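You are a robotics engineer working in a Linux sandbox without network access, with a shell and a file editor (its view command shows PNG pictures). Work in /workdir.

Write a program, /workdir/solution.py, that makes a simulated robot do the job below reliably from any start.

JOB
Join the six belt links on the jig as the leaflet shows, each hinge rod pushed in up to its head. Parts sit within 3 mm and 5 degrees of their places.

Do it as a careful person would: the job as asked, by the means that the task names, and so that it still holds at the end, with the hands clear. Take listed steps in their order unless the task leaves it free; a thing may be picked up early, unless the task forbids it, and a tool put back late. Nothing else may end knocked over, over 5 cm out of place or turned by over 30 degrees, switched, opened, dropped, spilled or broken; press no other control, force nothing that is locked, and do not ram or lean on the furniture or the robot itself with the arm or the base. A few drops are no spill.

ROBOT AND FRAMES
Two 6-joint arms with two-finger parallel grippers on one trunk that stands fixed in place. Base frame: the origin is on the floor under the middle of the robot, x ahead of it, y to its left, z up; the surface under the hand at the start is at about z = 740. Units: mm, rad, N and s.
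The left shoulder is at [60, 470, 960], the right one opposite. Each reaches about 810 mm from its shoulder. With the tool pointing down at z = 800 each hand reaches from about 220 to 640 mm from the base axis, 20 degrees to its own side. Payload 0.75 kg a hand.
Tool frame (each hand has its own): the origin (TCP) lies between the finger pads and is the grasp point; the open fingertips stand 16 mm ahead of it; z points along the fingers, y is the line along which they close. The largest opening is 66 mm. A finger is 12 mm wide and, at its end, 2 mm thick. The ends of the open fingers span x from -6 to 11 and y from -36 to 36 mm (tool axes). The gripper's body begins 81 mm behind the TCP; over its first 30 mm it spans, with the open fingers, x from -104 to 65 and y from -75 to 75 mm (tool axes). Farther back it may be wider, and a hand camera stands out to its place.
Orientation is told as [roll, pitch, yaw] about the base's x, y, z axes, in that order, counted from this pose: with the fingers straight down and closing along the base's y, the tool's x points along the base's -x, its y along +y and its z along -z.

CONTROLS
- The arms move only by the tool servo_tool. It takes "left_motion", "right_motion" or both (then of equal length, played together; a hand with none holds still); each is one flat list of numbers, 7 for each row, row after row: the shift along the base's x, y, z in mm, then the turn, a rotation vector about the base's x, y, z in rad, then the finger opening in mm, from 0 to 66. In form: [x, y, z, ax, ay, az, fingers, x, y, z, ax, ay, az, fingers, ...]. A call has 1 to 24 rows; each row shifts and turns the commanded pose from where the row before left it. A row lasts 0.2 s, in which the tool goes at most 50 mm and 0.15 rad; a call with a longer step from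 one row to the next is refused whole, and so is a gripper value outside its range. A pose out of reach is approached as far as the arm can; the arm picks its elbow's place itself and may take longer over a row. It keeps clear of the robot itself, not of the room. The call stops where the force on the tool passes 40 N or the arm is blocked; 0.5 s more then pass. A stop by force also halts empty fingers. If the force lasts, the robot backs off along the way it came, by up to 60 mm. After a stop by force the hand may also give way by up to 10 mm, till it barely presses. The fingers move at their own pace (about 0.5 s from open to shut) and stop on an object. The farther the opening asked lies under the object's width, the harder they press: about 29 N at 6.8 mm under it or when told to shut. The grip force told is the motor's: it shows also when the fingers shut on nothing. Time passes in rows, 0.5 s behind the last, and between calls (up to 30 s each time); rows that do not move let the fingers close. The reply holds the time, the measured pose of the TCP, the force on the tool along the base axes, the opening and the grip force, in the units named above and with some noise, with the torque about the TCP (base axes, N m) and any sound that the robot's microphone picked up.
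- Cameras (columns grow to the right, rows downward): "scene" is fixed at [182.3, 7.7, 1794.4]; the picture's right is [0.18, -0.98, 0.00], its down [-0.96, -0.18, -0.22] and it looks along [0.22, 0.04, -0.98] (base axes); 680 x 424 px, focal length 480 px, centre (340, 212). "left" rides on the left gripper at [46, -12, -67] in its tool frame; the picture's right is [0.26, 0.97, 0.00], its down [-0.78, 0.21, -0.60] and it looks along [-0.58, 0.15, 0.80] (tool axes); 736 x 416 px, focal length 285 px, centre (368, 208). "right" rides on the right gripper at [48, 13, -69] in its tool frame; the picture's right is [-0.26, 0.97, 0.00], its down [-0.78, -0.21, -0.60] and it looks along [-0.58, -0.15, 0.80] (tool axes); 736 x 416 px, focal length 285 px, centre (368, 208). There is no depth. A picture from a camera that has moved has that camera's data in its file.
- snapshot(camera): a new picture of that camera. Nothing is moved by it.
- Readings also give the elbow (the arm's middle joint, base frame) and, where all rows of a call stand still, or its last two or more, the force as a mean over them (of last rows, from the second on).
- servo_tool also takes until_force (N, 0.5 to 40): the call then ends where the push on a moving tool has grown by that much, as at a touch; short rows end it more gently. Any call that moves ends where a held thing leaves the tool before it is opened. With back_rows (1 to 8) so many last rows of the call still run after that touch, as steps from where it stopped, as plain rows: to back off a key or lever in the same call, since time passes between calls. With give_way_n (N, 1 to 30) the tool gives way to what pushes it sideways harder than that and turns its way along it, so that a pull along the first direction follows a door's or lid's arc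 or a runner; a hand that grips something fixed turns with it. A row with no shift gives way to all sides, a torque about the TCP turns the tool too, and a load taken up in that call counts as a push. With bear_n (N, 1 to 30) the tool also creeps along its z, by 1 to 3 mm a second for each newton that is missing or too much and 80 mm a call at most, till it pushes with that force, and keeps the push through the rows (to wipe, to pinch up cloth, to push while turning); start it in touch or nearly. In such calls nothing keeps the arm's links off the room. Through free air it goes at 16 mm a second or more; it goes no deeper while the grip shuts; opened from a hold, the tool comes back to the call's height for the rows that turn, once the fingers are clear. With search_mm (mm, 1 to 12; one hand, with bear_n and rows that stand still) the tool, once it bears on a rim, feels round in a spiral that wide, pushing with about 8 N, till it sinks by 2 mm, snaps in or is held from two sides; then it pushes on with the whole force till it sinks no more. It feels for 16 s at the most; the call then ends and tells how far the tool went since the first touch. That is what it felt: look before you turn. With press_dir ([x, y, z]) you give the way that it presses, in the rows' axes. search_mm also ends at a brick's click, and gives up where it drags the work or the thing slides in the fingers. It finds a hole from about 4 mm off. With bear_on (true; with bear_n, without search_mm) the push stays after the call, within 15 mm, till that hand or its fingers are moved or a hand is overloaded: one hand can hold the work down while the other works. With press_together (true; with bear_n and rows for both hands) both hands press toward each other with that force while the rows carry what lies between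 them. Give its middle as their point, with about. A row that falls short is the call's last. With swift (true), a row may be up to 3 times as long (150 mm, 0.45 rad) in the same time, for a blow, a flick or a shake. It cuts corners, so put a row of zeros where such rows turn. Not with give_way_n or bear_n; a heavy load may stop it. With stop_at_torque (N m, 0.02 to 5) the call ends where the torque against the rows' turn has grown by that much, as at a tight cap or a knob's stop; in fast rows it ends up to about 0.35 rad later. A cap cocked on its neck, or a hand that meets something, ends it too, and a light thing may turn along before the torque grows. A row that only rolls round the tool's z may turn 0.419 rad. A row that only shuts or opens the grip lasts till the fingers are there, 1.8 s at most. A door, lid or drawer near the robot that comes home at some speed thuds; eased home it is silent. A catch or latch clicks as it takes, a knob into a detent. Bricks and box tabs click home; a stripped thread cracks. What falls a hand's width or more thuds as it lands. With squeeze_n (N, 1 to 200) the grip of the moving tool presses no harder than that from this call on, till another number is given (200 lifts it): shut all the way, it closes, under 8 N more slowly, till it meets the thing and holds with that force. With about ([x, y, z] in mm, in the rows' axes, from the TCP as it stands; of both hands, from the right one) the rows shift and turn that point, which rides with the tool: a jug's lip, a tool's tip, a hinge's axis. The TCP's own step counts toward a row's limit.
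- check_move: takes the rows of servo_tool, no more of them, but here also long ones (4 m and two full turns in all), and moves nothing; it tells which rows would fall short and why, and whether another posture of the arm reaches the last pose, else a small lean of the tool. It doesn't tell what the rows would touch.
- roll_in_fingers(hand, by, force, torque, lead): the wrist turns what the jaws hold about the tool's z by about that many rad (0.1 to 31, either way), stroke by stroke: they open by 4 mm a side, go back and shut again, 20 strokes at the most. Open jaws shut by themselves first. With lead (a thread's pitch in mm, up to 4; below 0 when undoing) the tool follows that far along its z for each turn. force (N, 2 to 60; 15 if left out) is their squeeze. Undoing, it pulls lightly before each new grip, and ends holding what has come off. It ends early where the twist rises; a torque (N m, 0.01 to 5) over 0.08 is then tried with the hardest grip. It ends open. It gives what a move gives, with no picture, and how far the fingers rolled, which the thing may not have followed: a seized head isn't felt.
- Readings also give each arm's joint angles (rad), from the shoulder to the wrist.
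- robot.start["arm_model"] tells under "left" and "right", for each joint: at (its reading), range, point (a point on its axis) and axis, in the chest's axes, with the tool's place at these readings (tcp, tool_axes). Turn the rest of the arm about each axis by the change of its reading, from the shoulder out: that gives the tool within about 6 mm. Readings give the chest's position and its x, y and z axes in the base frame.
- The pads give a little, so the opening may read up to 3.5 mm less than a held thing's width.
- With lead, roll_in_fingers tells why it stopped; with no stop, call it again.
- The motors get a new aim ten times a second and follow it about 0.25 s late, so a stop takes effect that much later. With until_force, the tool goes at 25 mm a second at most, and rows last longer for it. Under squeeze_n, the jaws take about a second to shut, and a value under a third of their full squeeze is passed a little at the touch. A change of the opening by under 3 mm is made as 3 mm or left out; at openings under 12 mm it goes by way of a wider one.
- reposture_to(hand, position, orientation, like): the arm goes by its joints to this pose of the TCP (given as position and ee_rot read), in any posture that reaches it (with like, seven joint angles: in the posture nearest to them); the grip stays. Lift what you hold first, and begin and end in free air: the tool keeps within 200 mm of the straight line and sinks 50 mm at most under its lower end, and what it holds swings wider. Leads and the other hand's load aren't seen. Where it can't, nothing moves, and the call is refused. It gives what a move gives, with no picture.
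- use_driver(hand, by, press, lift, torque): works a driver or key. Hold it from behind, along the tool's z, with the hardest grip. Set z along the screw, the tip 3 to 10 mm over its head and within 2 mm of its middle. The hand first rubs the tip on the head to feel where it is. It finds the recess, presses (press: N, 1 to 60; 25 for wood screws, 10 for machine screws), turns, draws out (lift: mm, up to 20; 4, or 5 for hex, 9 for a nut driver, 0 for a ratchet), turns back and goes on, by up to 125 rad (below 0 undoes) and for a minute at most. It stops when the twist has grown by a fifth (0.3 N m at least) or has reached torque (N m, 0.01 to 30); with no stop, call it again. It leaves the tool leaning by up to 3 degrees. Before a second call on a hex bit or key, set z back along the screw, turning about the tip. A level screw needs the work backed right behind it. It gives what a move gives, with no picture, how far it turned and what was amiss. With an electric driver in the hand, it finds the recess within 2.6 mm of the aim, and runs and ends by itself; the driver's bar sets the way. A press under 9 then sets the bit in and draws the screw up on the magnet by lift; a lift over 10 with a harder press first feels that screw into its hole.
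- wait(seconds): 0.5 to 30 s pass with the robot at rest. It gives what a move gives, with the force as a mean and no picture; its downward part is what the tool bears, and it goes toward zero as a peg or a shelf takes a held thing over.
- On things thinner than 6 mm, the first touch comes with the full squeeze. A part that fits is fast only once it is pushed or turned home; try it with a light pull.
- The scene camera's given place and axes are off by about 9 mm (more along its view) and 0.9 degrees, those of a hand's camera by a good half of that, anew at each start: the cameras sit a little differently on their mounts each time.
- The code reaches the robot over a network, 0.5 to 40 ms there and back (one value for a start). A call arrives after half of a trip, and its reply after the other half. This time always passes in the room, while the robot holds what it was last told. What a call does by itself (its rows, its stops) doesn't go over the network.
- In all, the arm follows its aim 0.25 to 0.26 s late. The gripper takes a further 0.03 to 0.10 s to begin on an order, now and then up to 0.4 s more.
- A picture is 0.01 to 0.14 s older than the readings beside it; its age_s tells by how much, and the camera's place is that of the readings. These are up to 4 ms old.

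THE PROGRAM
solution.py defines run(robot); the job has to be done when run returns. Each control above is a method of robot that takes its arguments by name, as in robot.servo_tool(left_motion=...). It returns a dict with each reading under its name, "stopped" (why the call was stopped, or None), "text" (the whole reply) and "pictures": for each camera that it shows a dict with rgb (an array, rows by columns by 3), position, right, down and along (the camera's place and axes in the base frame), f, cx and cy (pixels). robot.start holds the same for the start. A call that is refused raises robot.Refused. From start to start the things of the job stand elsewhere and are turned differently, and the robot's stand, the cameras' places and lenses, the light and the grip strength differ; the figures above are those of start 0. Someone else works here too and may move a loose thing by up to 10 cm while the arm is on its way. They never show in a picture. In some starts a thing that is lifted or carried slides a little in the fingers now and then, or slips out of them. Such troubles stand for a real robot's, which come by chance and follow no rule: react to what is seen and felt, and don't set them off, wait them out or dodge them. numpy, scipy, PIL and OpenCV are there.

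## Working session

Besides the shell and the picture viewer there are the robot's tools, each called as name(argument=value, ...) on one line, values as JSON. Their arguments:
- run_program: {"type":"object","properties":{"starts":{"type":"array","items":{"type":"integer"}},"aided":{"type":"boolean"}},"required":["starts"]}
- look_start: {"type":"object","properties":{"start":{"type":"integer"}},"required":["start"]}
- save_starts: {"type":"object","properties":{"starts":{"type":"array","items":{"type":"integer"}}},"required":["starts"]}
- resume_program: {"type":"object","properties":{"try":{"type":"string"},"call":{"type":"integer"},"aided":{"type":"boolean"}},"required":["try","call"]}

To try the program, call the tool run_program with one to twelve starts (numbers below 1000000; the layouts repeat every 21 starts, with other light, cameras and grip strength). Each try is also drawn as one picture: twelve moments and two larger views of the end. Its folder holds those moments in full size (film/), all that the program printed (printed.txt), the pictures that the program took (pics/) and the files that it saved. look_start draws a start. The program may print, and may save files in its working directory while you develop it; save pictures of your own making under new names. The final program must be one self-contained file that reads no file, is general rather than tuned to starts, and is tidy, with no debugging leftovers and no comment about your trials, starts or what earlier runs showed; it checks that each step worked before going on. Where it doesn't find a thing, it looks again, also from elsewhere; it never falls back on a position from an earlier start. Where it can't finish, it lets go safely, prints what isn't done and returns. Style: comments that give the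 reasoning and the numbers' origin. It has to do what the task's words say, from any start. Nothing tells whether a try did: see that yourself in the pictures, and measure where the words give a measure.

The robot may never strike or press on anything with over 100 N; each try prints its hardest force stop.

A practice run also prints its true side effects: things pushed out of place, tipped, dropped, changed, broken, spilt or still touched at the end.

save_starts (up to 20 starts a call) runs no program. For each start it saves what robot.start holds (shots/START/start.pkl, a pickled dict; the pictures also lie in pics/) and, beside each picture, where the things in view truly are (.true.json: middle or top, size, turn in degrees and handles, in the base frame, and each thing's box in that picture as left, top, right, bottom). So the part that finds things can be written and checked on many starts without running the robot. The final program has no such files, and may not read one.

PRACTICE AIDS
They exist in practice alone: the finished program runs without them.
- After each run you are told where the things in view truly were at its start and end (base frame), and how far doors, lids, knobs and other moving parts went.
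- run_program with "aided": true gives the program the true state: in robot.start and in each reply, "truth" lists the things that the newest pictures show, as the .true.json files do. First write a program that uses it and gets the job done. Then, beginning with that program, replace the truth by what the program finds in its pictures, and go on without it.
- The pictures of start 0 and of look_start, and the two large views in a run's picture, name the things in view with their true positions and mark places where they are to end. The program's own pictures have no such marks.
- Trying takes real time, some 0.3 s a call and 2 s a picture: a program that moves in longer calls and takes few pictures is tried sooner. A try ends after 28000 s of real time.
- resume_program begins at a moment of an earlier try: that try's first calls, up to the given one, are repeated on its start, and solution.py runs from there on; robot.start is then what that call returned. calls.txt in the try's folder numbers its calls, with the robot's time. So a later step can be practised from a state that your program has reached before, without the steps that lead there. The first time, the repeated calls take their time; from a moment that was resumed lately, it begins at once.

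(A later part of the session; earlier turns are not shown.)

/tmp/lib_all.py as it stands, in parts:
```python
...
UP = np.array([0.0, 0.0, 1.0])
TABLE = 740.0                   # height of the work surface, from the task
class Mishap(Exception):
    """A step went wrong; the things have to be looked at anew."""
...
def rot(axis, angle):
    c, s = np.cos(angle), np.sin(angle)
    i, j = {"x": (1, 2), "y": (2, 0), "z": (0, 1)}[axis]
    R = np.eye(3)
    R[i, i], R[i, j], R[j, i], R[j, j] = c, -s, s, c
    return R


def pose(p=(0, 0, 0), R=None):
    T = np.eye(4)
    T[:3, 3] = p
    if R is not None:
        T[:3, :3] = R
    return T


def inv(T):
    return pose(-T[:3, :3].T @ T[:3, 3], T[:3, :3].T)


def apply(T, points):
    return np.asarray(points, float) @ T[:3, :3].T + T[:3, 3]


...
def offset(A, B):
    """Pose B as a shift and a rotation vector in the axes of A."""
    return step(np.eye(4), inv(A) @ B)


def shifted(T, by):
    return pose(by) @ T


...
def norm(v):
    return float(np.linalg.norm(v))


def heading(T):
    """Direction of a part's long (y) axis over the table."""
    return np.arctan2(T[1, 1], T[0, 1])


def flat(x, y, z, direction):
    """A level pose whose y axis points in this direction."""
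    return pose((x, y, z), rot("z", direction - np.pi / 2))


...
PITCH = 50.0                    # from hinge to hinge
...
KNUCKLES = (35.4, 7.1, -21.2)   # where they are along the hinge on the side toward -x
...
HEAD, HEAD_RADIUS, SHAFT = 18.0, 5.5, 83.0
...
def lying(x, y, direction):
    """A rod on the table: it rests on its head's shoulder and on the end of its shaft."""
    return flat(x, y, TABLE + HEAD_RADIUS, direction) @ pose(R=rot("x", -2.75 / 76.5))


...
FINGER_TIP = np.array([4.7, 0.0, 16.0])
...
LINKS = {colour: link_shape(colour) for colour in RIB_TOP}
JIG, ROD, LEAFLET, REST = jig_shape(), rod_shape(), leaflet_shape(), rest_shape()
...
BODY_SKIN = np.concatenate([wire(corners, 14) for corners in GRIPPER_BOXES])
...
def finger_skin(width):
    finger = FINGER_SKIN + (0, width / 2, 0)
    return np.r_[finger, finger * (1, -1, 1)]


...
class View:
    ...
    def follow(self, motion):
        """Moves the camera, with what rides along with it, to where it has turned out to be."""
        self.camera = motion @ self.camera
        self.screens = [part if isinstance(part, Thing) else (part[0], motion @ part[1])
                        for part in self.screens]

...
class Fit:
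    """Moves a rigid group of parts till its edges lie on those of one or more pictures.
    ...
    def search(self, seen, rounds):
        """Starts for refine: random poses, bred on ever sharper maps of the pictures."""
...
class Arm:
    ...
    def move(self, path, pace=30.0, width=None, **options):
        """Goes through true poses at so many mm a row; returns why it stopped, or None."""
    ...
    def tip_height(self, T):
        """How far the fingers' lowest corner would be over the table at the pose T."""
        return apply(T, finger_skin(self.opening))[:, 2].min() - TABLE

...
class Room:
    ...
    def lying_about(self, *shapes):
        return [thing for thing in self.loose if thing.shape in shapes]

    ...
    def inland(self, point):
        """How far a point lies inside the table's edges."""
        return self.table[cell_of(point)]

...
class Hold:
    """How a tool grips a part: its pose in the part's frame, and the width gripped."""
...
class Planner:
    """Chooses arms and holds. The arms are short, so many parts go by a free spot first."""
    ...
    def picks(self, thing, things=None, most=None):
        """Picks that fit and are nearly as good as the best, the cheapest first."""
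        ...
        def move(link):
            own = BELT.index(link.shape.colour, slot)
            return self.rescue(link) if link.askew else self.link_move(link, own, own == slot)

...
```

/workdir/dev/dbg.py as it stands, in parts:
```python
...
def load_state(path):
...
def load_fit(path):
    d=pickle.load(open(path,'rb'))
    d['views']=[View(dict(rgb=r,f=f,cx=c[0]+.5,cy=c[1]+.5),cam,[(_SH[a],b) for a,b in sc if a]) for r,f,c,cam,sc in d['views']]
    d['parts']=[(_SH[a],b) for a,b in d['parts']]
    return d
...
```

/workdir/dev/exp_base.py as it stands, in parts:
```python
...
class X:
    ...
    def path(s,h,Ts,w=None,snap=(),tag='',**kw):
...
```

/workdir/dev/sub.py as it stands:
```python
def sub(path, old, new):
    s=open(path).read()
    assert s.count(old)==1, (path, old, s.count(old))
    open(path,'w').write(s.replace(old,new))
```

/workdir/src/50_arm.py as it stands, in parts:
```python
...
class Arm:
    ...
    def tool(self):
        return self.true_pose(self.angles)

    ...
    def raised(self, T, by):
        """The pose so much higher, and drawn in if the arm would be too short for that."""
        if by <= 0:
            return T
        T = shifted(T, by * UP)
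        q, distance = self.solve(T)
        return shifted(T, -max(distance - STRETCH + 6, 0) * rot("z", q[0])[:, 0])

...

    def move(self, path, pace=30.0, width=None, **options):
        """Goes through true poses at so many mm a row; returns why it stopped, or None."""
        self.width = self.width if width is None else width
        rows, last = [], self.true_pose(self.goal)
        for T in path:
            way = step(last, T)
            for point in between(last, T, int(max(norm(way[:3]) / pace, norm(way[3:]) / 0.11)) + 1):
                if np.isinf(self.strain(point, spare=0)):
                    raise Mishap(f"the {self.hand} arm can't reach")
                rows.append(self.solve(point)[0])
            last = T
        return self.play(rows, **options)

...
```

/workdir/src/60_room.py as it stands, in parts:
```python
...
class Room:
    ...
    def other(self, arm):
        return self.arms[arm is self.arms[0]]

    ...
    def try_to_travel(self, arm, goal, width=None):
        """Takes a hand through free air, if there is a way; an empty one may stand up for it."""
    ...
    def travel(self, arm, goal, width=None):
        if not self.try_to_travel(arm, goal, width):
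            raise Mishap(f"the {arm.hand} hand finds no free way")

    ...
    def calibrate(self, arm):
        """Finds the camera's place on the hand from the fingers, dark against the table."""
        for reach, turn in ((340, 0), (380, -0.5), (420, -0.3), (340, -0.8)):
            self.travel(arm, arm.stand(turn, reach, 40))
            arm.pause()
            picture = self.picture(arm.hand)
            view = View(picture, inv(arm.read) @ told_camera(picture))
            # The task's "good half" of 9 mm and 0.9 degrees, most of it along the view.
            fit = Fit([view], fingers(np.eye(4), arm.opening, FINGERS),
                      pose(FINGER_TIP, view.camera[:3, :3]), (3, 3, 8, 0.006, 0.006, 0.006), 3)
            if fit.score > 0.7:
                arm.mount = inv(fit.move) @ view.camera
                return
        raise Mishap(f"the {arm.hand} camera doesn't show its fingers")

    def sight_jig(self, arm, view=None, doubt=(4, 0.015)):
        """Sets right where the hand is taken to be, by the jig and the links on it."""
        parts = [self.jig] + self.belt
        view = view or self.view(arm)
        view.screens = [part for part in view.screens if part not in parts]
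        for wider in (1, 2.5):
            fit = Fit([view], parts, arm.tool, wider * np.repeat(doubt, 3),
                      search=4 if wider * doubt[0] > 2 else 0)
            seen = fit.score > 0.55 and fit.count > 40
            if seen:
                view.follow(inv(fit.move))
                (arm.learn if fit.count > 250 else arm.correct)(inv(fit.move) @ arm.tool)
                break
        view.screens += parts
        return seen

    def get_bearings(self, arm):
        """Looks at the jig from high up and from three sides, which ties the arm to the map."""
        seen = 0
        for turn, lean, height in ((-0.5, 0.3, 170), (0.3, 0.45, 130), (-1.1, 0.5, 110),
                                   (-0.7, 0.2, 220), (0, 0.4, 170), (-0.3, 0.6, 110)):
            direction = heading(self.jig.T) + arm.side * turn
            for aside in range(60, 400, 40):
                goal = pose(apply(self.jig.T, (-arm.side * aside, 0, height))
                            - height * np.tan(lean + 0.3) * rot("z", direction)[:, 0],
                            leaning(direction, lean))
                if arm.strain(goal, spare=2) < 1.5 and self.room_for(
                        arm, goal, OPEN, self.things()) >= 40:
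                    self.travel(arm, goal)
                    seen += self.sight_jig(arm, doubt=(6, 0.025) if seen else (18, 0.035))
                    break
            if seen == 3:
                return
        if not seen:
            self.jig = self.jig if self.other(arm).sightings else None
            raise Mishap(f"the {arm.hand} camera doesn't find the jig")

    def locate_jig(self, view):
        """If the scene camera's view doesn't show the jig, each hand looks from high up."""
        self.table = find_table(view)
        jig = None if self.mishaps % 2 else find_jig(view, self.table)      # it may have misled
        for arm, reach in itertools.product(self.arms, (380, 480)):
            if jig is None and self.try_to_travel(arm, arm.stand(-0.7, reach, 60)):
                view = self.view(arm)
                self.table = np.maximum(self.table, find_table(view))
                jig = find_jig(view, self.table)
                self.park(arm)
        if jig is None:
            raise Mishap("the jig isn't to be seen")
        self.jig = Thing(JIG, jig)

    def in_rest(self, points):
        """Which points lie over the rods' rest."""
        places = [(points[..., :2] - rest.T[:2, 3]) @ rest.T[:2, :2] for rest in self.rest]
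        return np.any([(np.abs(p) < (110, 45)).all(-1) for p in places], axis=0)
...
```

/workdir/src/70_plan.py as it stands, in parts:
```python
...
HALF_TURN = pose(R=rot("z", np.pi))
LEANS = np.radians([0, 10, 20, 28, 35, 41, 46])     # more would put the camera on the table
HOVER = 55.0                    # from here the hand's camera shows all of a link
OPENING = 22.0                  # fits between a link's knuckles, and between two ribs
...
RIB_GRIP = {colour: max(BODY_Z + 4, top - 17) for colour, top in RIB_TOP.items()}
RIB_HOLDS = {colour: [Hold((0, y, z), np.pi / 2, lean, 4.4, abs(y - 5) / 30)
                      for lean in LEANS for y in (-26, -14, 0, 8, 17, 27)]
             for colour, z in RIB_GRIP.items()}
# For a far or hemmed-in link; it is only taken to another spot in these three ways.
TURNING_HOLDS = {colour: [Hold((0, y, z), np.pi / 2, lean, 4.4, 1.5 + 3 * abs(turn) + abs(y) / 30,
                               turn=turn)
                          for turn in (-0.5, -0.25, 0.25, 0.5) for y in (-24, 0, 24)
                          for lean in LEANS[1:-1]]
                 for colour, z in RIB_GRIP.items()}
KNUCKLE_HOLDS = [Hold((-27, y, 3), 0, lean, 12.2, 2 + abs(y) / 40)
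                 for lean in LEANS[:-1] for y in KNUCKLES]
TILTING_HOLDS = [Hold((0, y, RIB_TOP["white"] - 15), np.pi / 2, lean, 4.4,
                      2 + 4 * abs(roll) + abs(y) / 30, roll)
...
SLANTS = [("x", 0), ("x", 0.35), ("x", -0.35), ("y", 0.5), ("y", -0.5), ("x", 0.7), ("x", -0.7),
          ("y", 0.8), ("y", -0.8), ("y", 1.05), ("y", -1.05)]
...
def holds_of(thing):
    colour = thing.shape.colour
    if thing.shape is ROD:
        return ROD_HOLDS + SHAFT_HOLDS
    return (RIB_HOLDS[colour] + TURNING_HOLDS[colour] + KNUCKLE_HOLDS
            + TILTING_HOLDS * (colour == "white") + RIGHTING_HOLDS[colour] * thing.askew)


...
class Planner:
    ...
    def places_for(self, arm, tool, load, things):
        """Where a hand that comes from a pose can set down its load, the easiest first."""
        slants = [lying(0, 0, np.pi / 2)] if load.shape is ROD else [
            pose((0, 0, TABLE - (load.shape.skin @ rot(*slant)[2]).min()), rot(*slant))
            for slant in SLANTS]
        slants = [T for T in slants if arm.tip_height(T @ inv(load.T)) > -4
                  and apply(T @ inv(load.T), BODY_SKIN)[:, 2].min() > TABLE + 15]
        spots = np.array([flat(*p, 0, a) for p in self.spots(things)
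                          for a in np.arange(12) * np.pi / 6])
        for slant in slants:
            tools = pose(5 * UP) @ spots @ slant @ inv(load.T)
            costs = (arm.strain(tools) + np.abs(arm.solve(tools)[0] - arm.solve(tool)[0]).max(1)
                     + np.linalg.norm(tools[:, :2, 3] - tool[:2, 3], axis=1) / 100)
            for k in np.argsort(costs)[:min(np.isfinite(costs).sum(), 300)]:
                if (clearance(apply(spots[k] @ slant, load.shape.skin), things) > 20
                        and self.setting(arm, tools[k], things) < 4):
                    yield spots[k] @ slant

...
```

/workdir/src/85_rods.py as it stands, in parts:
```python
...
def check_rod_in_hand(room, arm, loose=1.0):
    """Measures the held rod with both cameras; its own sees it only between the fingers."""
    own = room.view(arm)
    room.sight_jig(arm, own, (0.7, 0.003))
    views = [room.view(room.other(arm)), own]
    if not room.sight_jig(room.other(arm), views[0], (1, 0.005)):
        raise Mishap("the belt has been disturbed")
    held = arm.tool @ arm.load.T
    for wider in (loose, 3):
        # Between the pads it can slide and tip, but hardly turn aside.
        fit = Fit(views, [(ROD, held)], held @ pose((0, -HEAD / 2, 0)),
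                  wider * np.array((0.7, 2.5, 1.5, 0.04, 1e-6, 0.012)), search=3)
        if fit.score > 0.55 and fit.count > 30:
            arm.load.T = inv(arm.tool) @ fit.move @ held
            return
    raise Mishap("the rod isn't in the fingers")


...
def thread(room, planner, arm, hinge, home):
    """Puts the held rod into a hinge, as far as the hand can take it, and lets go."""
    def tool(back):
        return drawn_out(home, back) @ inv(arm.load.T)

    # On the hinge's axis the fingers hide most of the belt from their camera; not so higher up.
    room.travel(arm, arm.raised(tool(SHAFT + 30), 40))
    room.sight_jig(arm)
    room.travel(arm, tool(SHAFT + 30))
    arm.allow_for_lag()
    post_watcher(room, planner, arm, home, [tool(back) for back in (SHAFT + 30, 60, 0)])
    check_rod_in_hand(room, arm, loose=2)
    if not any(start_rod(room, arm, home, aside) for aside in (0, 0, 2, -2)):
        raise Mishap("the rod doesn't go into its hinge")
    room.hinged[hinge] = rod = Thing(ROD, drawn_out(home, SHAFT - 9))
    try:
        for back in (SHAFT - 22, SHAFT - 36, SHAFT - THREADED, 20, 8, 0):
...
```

```bash
cd /workdir && cat > /tmp/f.py <<'EOF'
import sys,re; sys.path.insert(0,'dev')
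from dbg import *
rng=np.random.default_rng(0)
for run in ('029_start1050','029_start32','029_start29','029_start34'):
    L=[];belt=0
    for l in open(f'runs/{run}/log.txt'):
        m=re.search(r'SURVEY belt (\d)',l)
        if m: belt=int(m[1])
        m=re.search(r'fit(\d+) sight_jig sc ([\d.]+) n (\d+)',l)
        if m and float(m[2])>.49: L.append((int(m[1]),float(m[2]),int(m[3]),belt))
    out=[]
    for k,sc,n,belt in [L[i] for i in sorted(rng.choice(len(L),14,replace=False))]:
        d=load_fit(f'runs/{run}/f{k:03d}.pkl'); res=[]
        for _ in range(3):
            x=rng.normal(size=3); x*=rng.uniform(18,30)/norm(x)
            M=pose(x)@d['move']
            f=Fit(d['views'],[(s,M@T) for s,T in d['parts']],d['pivot'],np.repeat((4,.015),3),search=4)
            e=offset(d['pivot'],f.move@M@inv(d['move'])@d['pivot'])
            res.append(f"{f.score:.2f}"+('*' if norm(e[:3])<3 else ' '))
        out.append(f'b{belt} n{n} {sc:.2f}: '+' '.join(res))
    print(run); print('\n'.join('   '+' | '.join(out[i:i+4]) for i in range(0,len(out),4)),flush=True)
EOF
python /tmp/f.py
```

```text
029_start1050
   b0 n561 0.80: 0.80* 0.80* 0.80* | b0 n533 0.82: 0.82* 0.82* 0.82* | b0 n501 0.84: 0.84* 0.83* 0.83* | b1 n542 0.72: 0.72* 0.35  0.71*
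   b2 n545 0.69: 0.69* 0.69* 0.50  | b2 n542 0.71: 0.35  0.38  0.34  | b4 n600 0.69: 0.69* 0.36  0.31  | b5 n255 0.73: 0.51  0.39  0.71*
   b6 n338 0.61: 0.68  0.61* 0.46  | b6 n1306 0.61: 0.49  0.58* 0.51  | b6 n353 0.59: 0.67  0.70  0.48  | b6 n1303 0.58: 0.58* 0.40  0.49 
   b6 n455 0.51: 0.42  0.44  0.45  | b6 n1776 0.57: 0.57* 0.57* 0.42 
029_start32
   b0 n639 0.80: 0.80* 0.80* 0.80* | b1 n370 0.66: 0.45  0.37  0.66* | b2 n299 0.75: 0.75* 0.33  0.29  | b6 n484 0.60: 0.39  0.33  0.39 
   b6 n298 0.64: 0.37  0.61  0.37  | b6 n1517 0.59: 0.59* 0.59* 0.59* | b6 n1515 0.59: 0.42  0.46  0.59* | b6 n1514 0.59: 0.59* 0.59* 0.59*
   b6 n302 0.73: 0.47  0.72* 0.33  | b6 n1621 0.57: 0.57* 0.57* 0.57* | b6 n351 0.70: 0.61  0.45  0.44  | b6 n228 0.67: 0.36  0.57  0.70*
   b6 n1383 0.64: 0.47  0.64* 0.64* | b6 n287 0.63: 0.55  0.44  0.59 
029_start29
   b0 n82 0.89: 0.43  0.46  0.27  | b1 n315 0.72: 0.67* 0.44  0.72* | b3 n380 0.71: 0.30  0.42  0.36  | b5 n739 0.64: 0.64* 0.64* 0.63*
   b6 n320 0.53: 0.58  0.43  0.50  | b6 n324 0.62: 0.61  0.59  0.51  | b6 n272 0.58: 0.47  0.48  0.46  | b6 n291 0.63: 0.61  0.42  0.37 
   b6 n307 0.64: 0.41  0.37  0.51  | b6 n325 0.69: 0.68* 0.39  0.38  | b6 n1248 0.66: 0.45  0.45  0.67* | b6 n1268 0.66: 0.68* 0.39  0.67*
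   b6 n312 0.63: 0.63  0.47  0.67  | b6 n899 0.72: 0.72* 0.72* 0.41 
029_start34
   b1 n495 0.79: 0.79* 0.78* 0.78* | b1 n351 0.75: 0.39  0.48  0.75* | b2 n564 0.79: 0.49  0.35  0.37  | b6 n1465 0.67: 0.54  0.67* 0.67*
   b6 n291 0.67: 0.46  0.58  0.49  | b6 n1559 0.69: 0.68* 0.68* 0.54  | b6 n295 0.77: 0.36  0.75* 0.76* | b6 n269 0.78: 0.41  0.55  0.41 
   b6 n267 0.79: 0.77* 0.76  0.58  | b6 n268 0.74: 0.54  0.56  0.56  | b6 n252 0.71: 0.62  0.68* 0.68* | b6 n289 0.75: 0.48  0.38  0.61 
   b6 n263 0.75: 0.49  0.66  0.44  | b6 n1171 0.78: 0.48  0.79* 0.79*
```

```bash
cd /workdir && python - <<'EOF'
import glob,re,numpy as np,collections
R=collections.defaultdict(list)
for f in sorted(glob.glob('runs/01[79]_*/log.txt')+glob.glob('runs/02[359]_*/log.txt')):
    D=collections.defaultdict(list); last=None
    for l in open(f):
        m=re.search(r'\[(\d+)\|.*fit\d+ (\w+) sc ([\d.]+) n (\d+)',l)
        if m: D[m[2]].append((int(m[1]),float(m[3]),int(m[4])))
    for k,v in D.items():
        if k=='check_hinge':
            g=collections.defaultdict(list)
            for c,s,n in v: g[c].append((n*(s-.5),s,n))
            v=[(c,*max(x)[1:]) for c,x in g.items()]
        s=np.array([x[1] for x in v]); R[k].append((np.median(s),np.percentile(s,10),f.split('/')[1]))
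for k,v in R.items():
    v.sort(key=lambda x:x[1]); print(k,'  '.join(f'{a:.2f}/{b:.2f} {c[:3]}_{c[9:]}' for a,b,c in v[:7]))
EOF
cat > /tmp/d.py <<'EOF'
import sys; sys.path.insert(0,'dev')
from dbg import *
room=load_state('runs/029_start1050/state_527.pkl'); P=Planner(room); arm=room.arms[1]
T=lying(0,0,np.pi/2)@inv(arm.load.T)
print('tip',arm.tip_height(T),'body',apply(T,BODY_SKIN)[:,2].min()-TABLE, 'hold',apply(inv(arm.load.T),FINGER_TIP))
EOF
python /tmp/d.py
```

```text
calibrate 0.80/0.75 019_24  0.78/0.76 019_21  0.82/0.76 017_14  0.83/0.77 023_1038  0.83/0.77 025_1038  0.80/0.77 019_47  0.79/0.77 029_32
sight_jig 0.73/0.00 019_38  0.00/0.00 025_1014  0.00/0.00 025_23  0.00/0.00 025_38  0.60/0.43 029_1050  0.66/0.58 017_18  0.68/0.59 029_1058
look_closely 0.75/0.28 019_38  0.72/0.37 029_1058  0.69/0.59 017_18  0.72/0.63 019_25  0.71/0.64 029_32  0.75/0.64 019_24  0.75/0.64 017_31
check_link_in_hand 0.65/0.41 029_1058  0.65/0.60 017_18  0.70/0.61 029_33  0.67/0.62 019_24  0.65/0.63 029_1050  0.66/0.63 029_32  0.68/0.63 029_36
seat_link 0.76/0.55 029_1058  0.64/0.61 017_18  0.66/0.64 017_31  0.67/0.65 017_37  0.69/0.65 019_25  0.70/0.66 017_14  0.69/0.67 017_8
check_rod_in_hand 0.83/0.41 019_38  0.69/0.64 029_1050  0.82/0.72 017_11  0.78/0.74 017_18  0.80/0.77 019_25  0.84/0.77 019_20  0.82/0.77 019_27
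check_hinge 0.79/0.74 029_32  0.81/0.75 019_25  0.80/0.75 025_1038  0.83/0.75 019_20  0.78/0.75 029_36  0.82/0.76 019_28  0.77/0.76 017_18
tip -10.681025668385473 body 33.84001391988693 hold [  3.58  -3.05 -13.75]
```

```bash
cd /workdir && python - <<'EOF'
import sys; sys.path.insert(0,'dev')
from sub import sub
sub('src/60_room.py','''        for wider in (1, 2.5):
            fit = Fit([view], parts, arm.tool, wider * np.repeat(doubt, 3),
                      search=4 if wider * doubt[0] > 2 else 0)
            seen = fit.score > 0.55 and fit.count > 40
            if seen:
                view.follow(inv(fit.move))
                (arm.learn if fit.count > 250 else arm.correct)(inv(fit.move) @ arm.tool)
                break
        view.screens += parts
        return seen
''','''
        def fitted(wider):
            return Fit([view], parts, arm.tool, wider * np.repeat(doubt, 3),
                       search=4 if wider * doubt[0] > 2 else 0)

        fit = fitted(1)
        if fit.score < 0.55:
            again = fitted(2.5)
            fit = again if again.score > fit.score + 0.03 else fit
        # The bare jig scores 0.75 or more; the links' crowded edges merge in a blurred picture,
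        # and with all six a right fit can score as little as 0.5.
        seen = fit.score > 0.55 - 0.02 * len(self.belt) and fit.count > 40
        if seen:
            view.follow(inv(fit.move))
            (arm.learn if fit.count > 250 else arm.correct)(inv(fit.move) @ arm.tool)
        view.screens += parts
        return seen

    def count_teeth(self, arm, views):
        """The teeth repeat, so only the jig's ends show if an arm's views are a whole pitch off."""
        def merit(pitches):
            T = self.jig.T @ pose((pitches * PITCH, 0, 0))
            fits = [Fit([view], [(JIG, T)], T, np.repeat((1, 0.005), 3)) for view in views]
            return sum(fit.count * (fit.score - 0.5) for fit in fits)

        for view in views:
            view.screens.remove(self.jig)
        arm.shift_by(-max((0, -1, 1), key=merit) * PITCH * self.jig.T[:3, 0])
''')
sub('src/60_room.py','''        seen = 0
        for turn, lean, height in''','''        views = []
        for turn, lean, height in''')
sub('src/60_room.py','''                    seen += self.sight_jig(arm, doubt=(6, 0.025) if seen else (18, 0.035))
                    break
            if seen == 3:
                return
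        if not seen:
            self.jig = self.jig if self.other(arm).sightings else None
            raise Mishap(f"the {arm.hand} camera doesn't find the jig")
''','''                    view = self.view(arm)
                    if self.sight_jig(arm, view, (6, 0.025) if views else (18, 0.035)):
                        views.append(view)
                    break
            if len(views) == 3:
                break
        if not views:
            self.jig = self.jig if self.other(arm).sightings else None
            raise Mishap(f"the {arm.hand} camera doesn't find the jig")
        self.count_teeth(arm, views)
''')
sub('src/50_arm.py','''    def move(self, path, pace=30.0''','''    def shift_by(self, way):
        """Takes the hand to have been so much farther on, in all that was learnt."""
        self.shift = self.shift + way
        self.sightings = [(q, shifted(T, way)) for q, T in self.sightings]

    def move(self, path, pace=30.0''')
sub('src/60_room.py','if fit.score > 0.7:\n                arm.mount','if fit.score > 0.62:\n                arm.mount')
sub('src/85_rods.py','if fit.score > 0.55 and fit.count > 30:','if fit.score > 0.5 and fit.count > 30:')
sub('src/85_rods.py','''    room.travel(arm, arm.raised(tool(SHAFT + 30), 40))
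    room.sight_jig(arm)
''','''    for back, up in ((30, 40), (50, 70), (70, 110)):
        if room.try_to_travel(arm, arm.raised(tool(SHAFT + back), up)) and room.sight_jig(arm):
            break
''')
sub('src/70_plan.py','''        slants = [lying(0, 0, np.pi / 2)] if load.shape is ROD else [
            pose((0, 0, TABLE - (load.shape.skin @ rot(*slant)[2]).min()), rot(*slant))
            for slant in SLANTS]
        slants = [T for T in slants if arm.tip_height(T @ inv(load.T)) > -4
                  and apply(T @ inv(load.T), BODY_SKIN)[:, 2].min() > TABLE + 15]
''','''        slants = [pose((0, 0, TABLE - (load.shape.skin @ rot(*slant)[2]).min()), rot(*slant))
                  for slant in SLANTS]
        if load.shape is ROD:       # where the fingers reach under it, it drops the last few mm
            T = lying(0, 0, np.pi / 2)
            slants = [shifted(T, max(-arm.tip_height(T @ inv(load.T)), 0) * UP)]
        slants = [T for T in slants if arm.tip_height(T @ inv(load.T)) > -4
                  and apply(T @ inv(load.T), BODY_SKIN)[:, 2].min() > TABLE + 15]
''')
EOF
cat > /tmp/t.py <<'EOF'
import sys,re; sys.path.insert(0,'dev')
from dbg import *
for run in sorted(glob.glob('runs/029_*')+glob.glob('runs/019_*')):
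    ks=[int(m[1]) for l in open(run+'/log.txt') if (m:=re.search(r'fit(\d+) sight_jig sc ([\d.]+)',l)) and float(m[2])>.55][:6]
    out=run.split('/')[1]
    for group in (ks[:3],ks[3:]):
        ds=[load_fit(f'{run}/f{k:03d}.pkl') for k in group]; M=[]
        for p in (0,-1,1):
            m=0
            for d in ds:
                T=d['move']@d['parts'][0][1]@pose((p*PITCH,0,0)); f=Fit(d['views'],[(JIG,T)],T,np.repeat((1,.005),3)); m+=f.count*(f.score-.5)
            M.append(round(m))
        out+=f'  {M}'
    print(out,flush=True)
EOF
python /tmp/t.py
```

```text
019_start20  [602, 346, 348]  [681, 450, 434]
019_start21  [568, 388, 366]  [542, 351, 362]
019_start22  [592, 374, 363]  [618, 391, 401]
019_start23  [646, 431, 450]  [597, 386, 434]
019_start24  [670, 463, 446]  [525, 308, 299]
019_start25  [560, 347, 376]  [527, 320, 351]
019_start27  [591, 389, 394]  [510, 259, 302]
019_start28  [563, 350, 330]  [560, 370, 344]
019_start30  [623, 409, 383]  [517, 301, 322]
019_start38  [609, 454, 409]  [536, 317, 325]
019_start47  [631, 447, 389]  [498, 302, 291]
019_start52  [630, 453, 416]  [568, 338, 336]
029_start1034  [548, 367, 335]  [592, 356, 362]
029_start1050  [504, 298, 287]  [602, 399, 373]
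029_start1058  [485, 685, 354]  [261, 468, 144]
029_start29  [531, 342, 315]  [498, 317, 309]
029_start32  [543, 333, 332]  [428, 270, 250]
029_start33  [583, 379, 367]  [454, 287, 270]
029_start34  [573, 408, 368]  [633, 421, 431]
029_start35  [578, 365, 381]  [614, 400, 450]
029_start36  [509, 286, 300]  [643, 425, 444]
029_start39  [637, 447, 431]  [534, 347, 354]
029_start40  [607, 392, 394]  [601, 374, 407]
029_start52  [618, 438, 401]  [585, 351, 345]
```

```bash
cd /workdir && cat > /tmp/c.py <<'EOF'
import sys; sys.path.insert(0,'dev')
from dbg import *
room=load_state('runs/029_start1034/state_462.pkl'); P=Planner(room)
link=room.lying_about(LINKS['blue'])[0]; print(link.T[:3,3],np.degrees(heading(link.T)),room.arms[0].shift, room.leaflet[0].T[:3,3], room.inland(link.T[:3,3]))
room.leaflet=[]
for c in ('blue','white'):
  link.shape=LINKS[c]
  for x in (780,800,820,840,860):
    out=f'{c} {x}:'
    for h in range(0,180,15):
        link.T=flat(x,420,TABLE,np.radians(h)); p=P.picks(link,most=2)
        out+=' '+(f"{'K' if p[0].hold.thickness>12 else 'o' if p[0].hold.square else 'Y'}{np.degrees(np.arccos(-p[0].tool[2,2])):2.0f}/{p[0].cost:3.1f}" if p else '   -   ')
    print(out,flush=True)
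arm=room.arms[0]
for lean in (41,46,52,58,64):
    for z in (3,18,33):
        h=Hold((0,0,z),0,np.radians(lean),4,0); print(lean,z,round(apply(h.T,BODY_SKIN)[:,2].min(),1),round(apply(h.T,finger_skin(22))[:,2].min(),1),end=' | ')
    print()
EOF
python /tmp/c.py; python - <<'EOF'
import json,glob
import numpy as np
D=[]
for s in list(range(20))+[1007]:
    T=json.load(open(f'/workdir/shots/{s}/pics/000_scene.true.json'))['things']
    for t in T:
        if 'link' in t['name']:
            p=np.array(t['centre'][:2]); D.append((round(min(np.hypot(*(p-(60,470))),np.hypot(*(p-(60,-470))))),s,p.round().tolist()))
print(sorted(D)[::-1][:14], len(D))
EOF
```

```text
[821.63 382.73 740.  ] 79.37346797306948 [-5.49 -0.37 -0.97] [685.28  68.81 740.  ] 130.0
blue 780: o41/1.8 o46/1.7 Y41/4.8    -       -    K41/3.1 K41/3.1 K41/3.3    -       -    Y41/3.9 o41/1.8
blue 800: o46/2.7    -       -       -       -       -       -       -       -       -       -       -   
blue 820:    -       -       -       -       -       -       -       -       -       -       -       -   
blue 840:    -       -       -       -       -       -       -       -       -       -       -       -   
blue 860:    -       -       -       -       -       -       -       -       -       -       -       -   
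white 780: o41/1.7 o46/1.6 Y41/4.3 Y41/6.2 Y41/6.4 K41/3.1 K41/3.1 K41/3.3 Y41/6.2 Y41/4.9 o46/2.1 o41/1.7
white 800: o46/2.5    -       -       -       -       -       -       -       -       -       -    o46/2.4
white 820:    -       -       -       -       -       -       -       -       -       -       -       -   
white 840:    -       -       -       -       -       -       -       -       -       -       -       -   
white 860:    -       -       -       -       -       -       -       -       -       -       -       -   
41 3 31.6 3.1 | 41 18 46.6 18.1 | 41 33 61.6 33.1 | 
46 3 23.0 3.1 | 46 18 38.0 18.1 | 46 33 53.0 33.1 | 
52 3 12.4 3.1 | 52 18 27.4 18.1 | 52 33 42.4 33.1 | 
58 3 1.7 3.1 | 58 18 16.7 18.1 | 58 33 31.7 33.1 | 
64 3 -9.0 3.1 | 64 18 6.0 18.1 | 64 33 21.0 33.1 | 
[(719, 7, [659.0, 72.0]), (702, 1007, [715.0, 217.0]), (694, 16, [613.0, 51.0]), (691, 5, [746.0, 387.0]), (680, 18, [732.0, 363.0]), (661, 1, [559.0, 37.0]), (651, 18, [633.0, 162.0]), (646, 7, [641.0, -188.0]), (644, 3, [614.0, 142.0]), (644, 2, [518.0, 17.0]), (643, 1, [559.0, -65.0]), (640, 16, [628.0, 176.0]), (621, 14, [677.0, 542.0]), (621, 6, [665.0, 329.0])] 126
```

```bash
cd /workdir && python - <<'EOF'
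import sys; sys.path.insert(0,'dev')
from sub import sub
sub('src/70_plan.py','''LEANS = np.radians([0, 10, 20, 28, 35, 41, 46])     # more would put the camera on the table
''','''LEANS = np.radians([0, 10, 20, 28, 35, 41, 46])     # at 58 degrees the camera nears the table
''')
sub('src/70_plan.py','it is only taken to another spot in these three ways.','it is only taken to another spot in these four ways.')
sub('src/70_plan.py','''TILTING_HOLDS = [''','''STRETCHING_HOLDS = {
    colour: [Hold((0, -30, z), np.pi / 2, lean, 4.4, 2.5 + 3 * abs(turn), turn=turn)
             for lean in np.radians([46, 52, 58]) for turn in (-0.6, -0.3, 0, 0.3, 0.6)]
    + [Hold((-28, y, 4), 0, lean, 12.2, 3) for lean in np.radians([46, 52]) for y in KNUCKLES]
    for colour, z in RIB_GRIP.items()}
TILTING_HOLDS = [''')
sub('src/70_plan.py','''    return (RIB_HOLDS[colour] + TURNING_HOLDS[colour] + KNUCKLE_HOLDS
''','''    return (RIB_HOLDS[colour] + TURNING_HOLDS[colour] + KNUCKLE_HOLDS + STRETCHING_HOLDS[colour]
''')
EOF
python /tmp/c.py | head -11
```

```text
[821.63 382.73 740.  ] 79.37346797306948 [-5.49 -0.37 -0.97] [685.28  68.81 740.  ] 130.0
blue 780: o41/1.8 o46/1.7 Y46/4.1 Y46/5.2 K46/3.5 K41/3.1 K41/3.1 K41/3.3 K52/3.5 Y52/3.9 o52/3.0 o41/1.8
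blue 800: o46/2.7 o58/3.6 Y46/6.0    -       -       -       -    K52/4.3    -       -    Y46/5.8 o46/3.9
blue 820:    -       -       -       -       -       -       -       -       -       -       -       -   
blue 840:    -       -       -       -       -       -       -       -       -       -       -       -   
blue 860:    -       -       -       -       -       -       -       -       -       -       -       -   
white 780: o41/1.7 o46/1.6 Y46/4.0 Y46/5.1 K46/3.5 K41/3.1 K41/3.1 K41/3.3 K52/3.5 Y52/3.9 o46/2.1 o41/1.7
white 800: o46/2.5 o52/3.6 Y58/4.7 Y58/5.7    -       -       -    K52/4.3    -    Y46/5.8 Y46/4.7 o46/2.4
white 820:    -       -       -       -       -       -       -       -       -       -       -       -   
white 840:    -       -       -       -       -       -       -       -       -       -       -       -   
white 860:    -       -       -       -       -       -       -       -       -       -       -       -   
```

```bash
cd /workdir && ls && ls src dev && wc -l src/* && awk 'length>100 {print FILENAME": "FNR}' src/* && cat dev/build.sh
```

```text
crop.py
dev
mont.py
my
ortho.py
pics
runs
shots
solution.py
src
start0
dev:
build.sh
dbg.py
drops.py
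exp1.py
exp2.py
exp3.py
exp_base.py
exp_body.py
exp_entry.py
exp_park.py
fing.py
hooks.py
kin.py
plan_test.py
resume_rods.py
resume_work.py
rodplan_test.py
stray_test.py
sub.py
survey_test.py
t.py
t2.py
vis0.py

src:
00_header.py
10_base.py
20_shapes.py
30_view.py
40_scene.py
50_arm.py
60_room.py
70_plan.py
75_rodplan.py
80_links.py
85_rods.py
90_search.py
95_run.py
    14 src/00_header.py
    91 src/10_base.py
   300 src/20_shapes.py
   281 src/30_view.py
   215 src/40_scene.py
   249 src/50_arm.py
   346 src/60_room.py
   313 src/70_plan.py
    80 src/75_rodplan.py
   173 src/80_links.py
   162 src/85_rods.py
   103 src/90_search.py
    82 src/95_run.py
  2409 total
#!/bin/bash
# build.sh [extra files]: development build with hooks;  build.sh final: the clean file
cd /workdir
if [ "$1" = final ]; then cat src/*.py > solution.py; else cat src/*.py dev/hooks.py "$@" > solution.py; fi
python -m py_compile solution.py && echo built; rm -rf __pycache__
```

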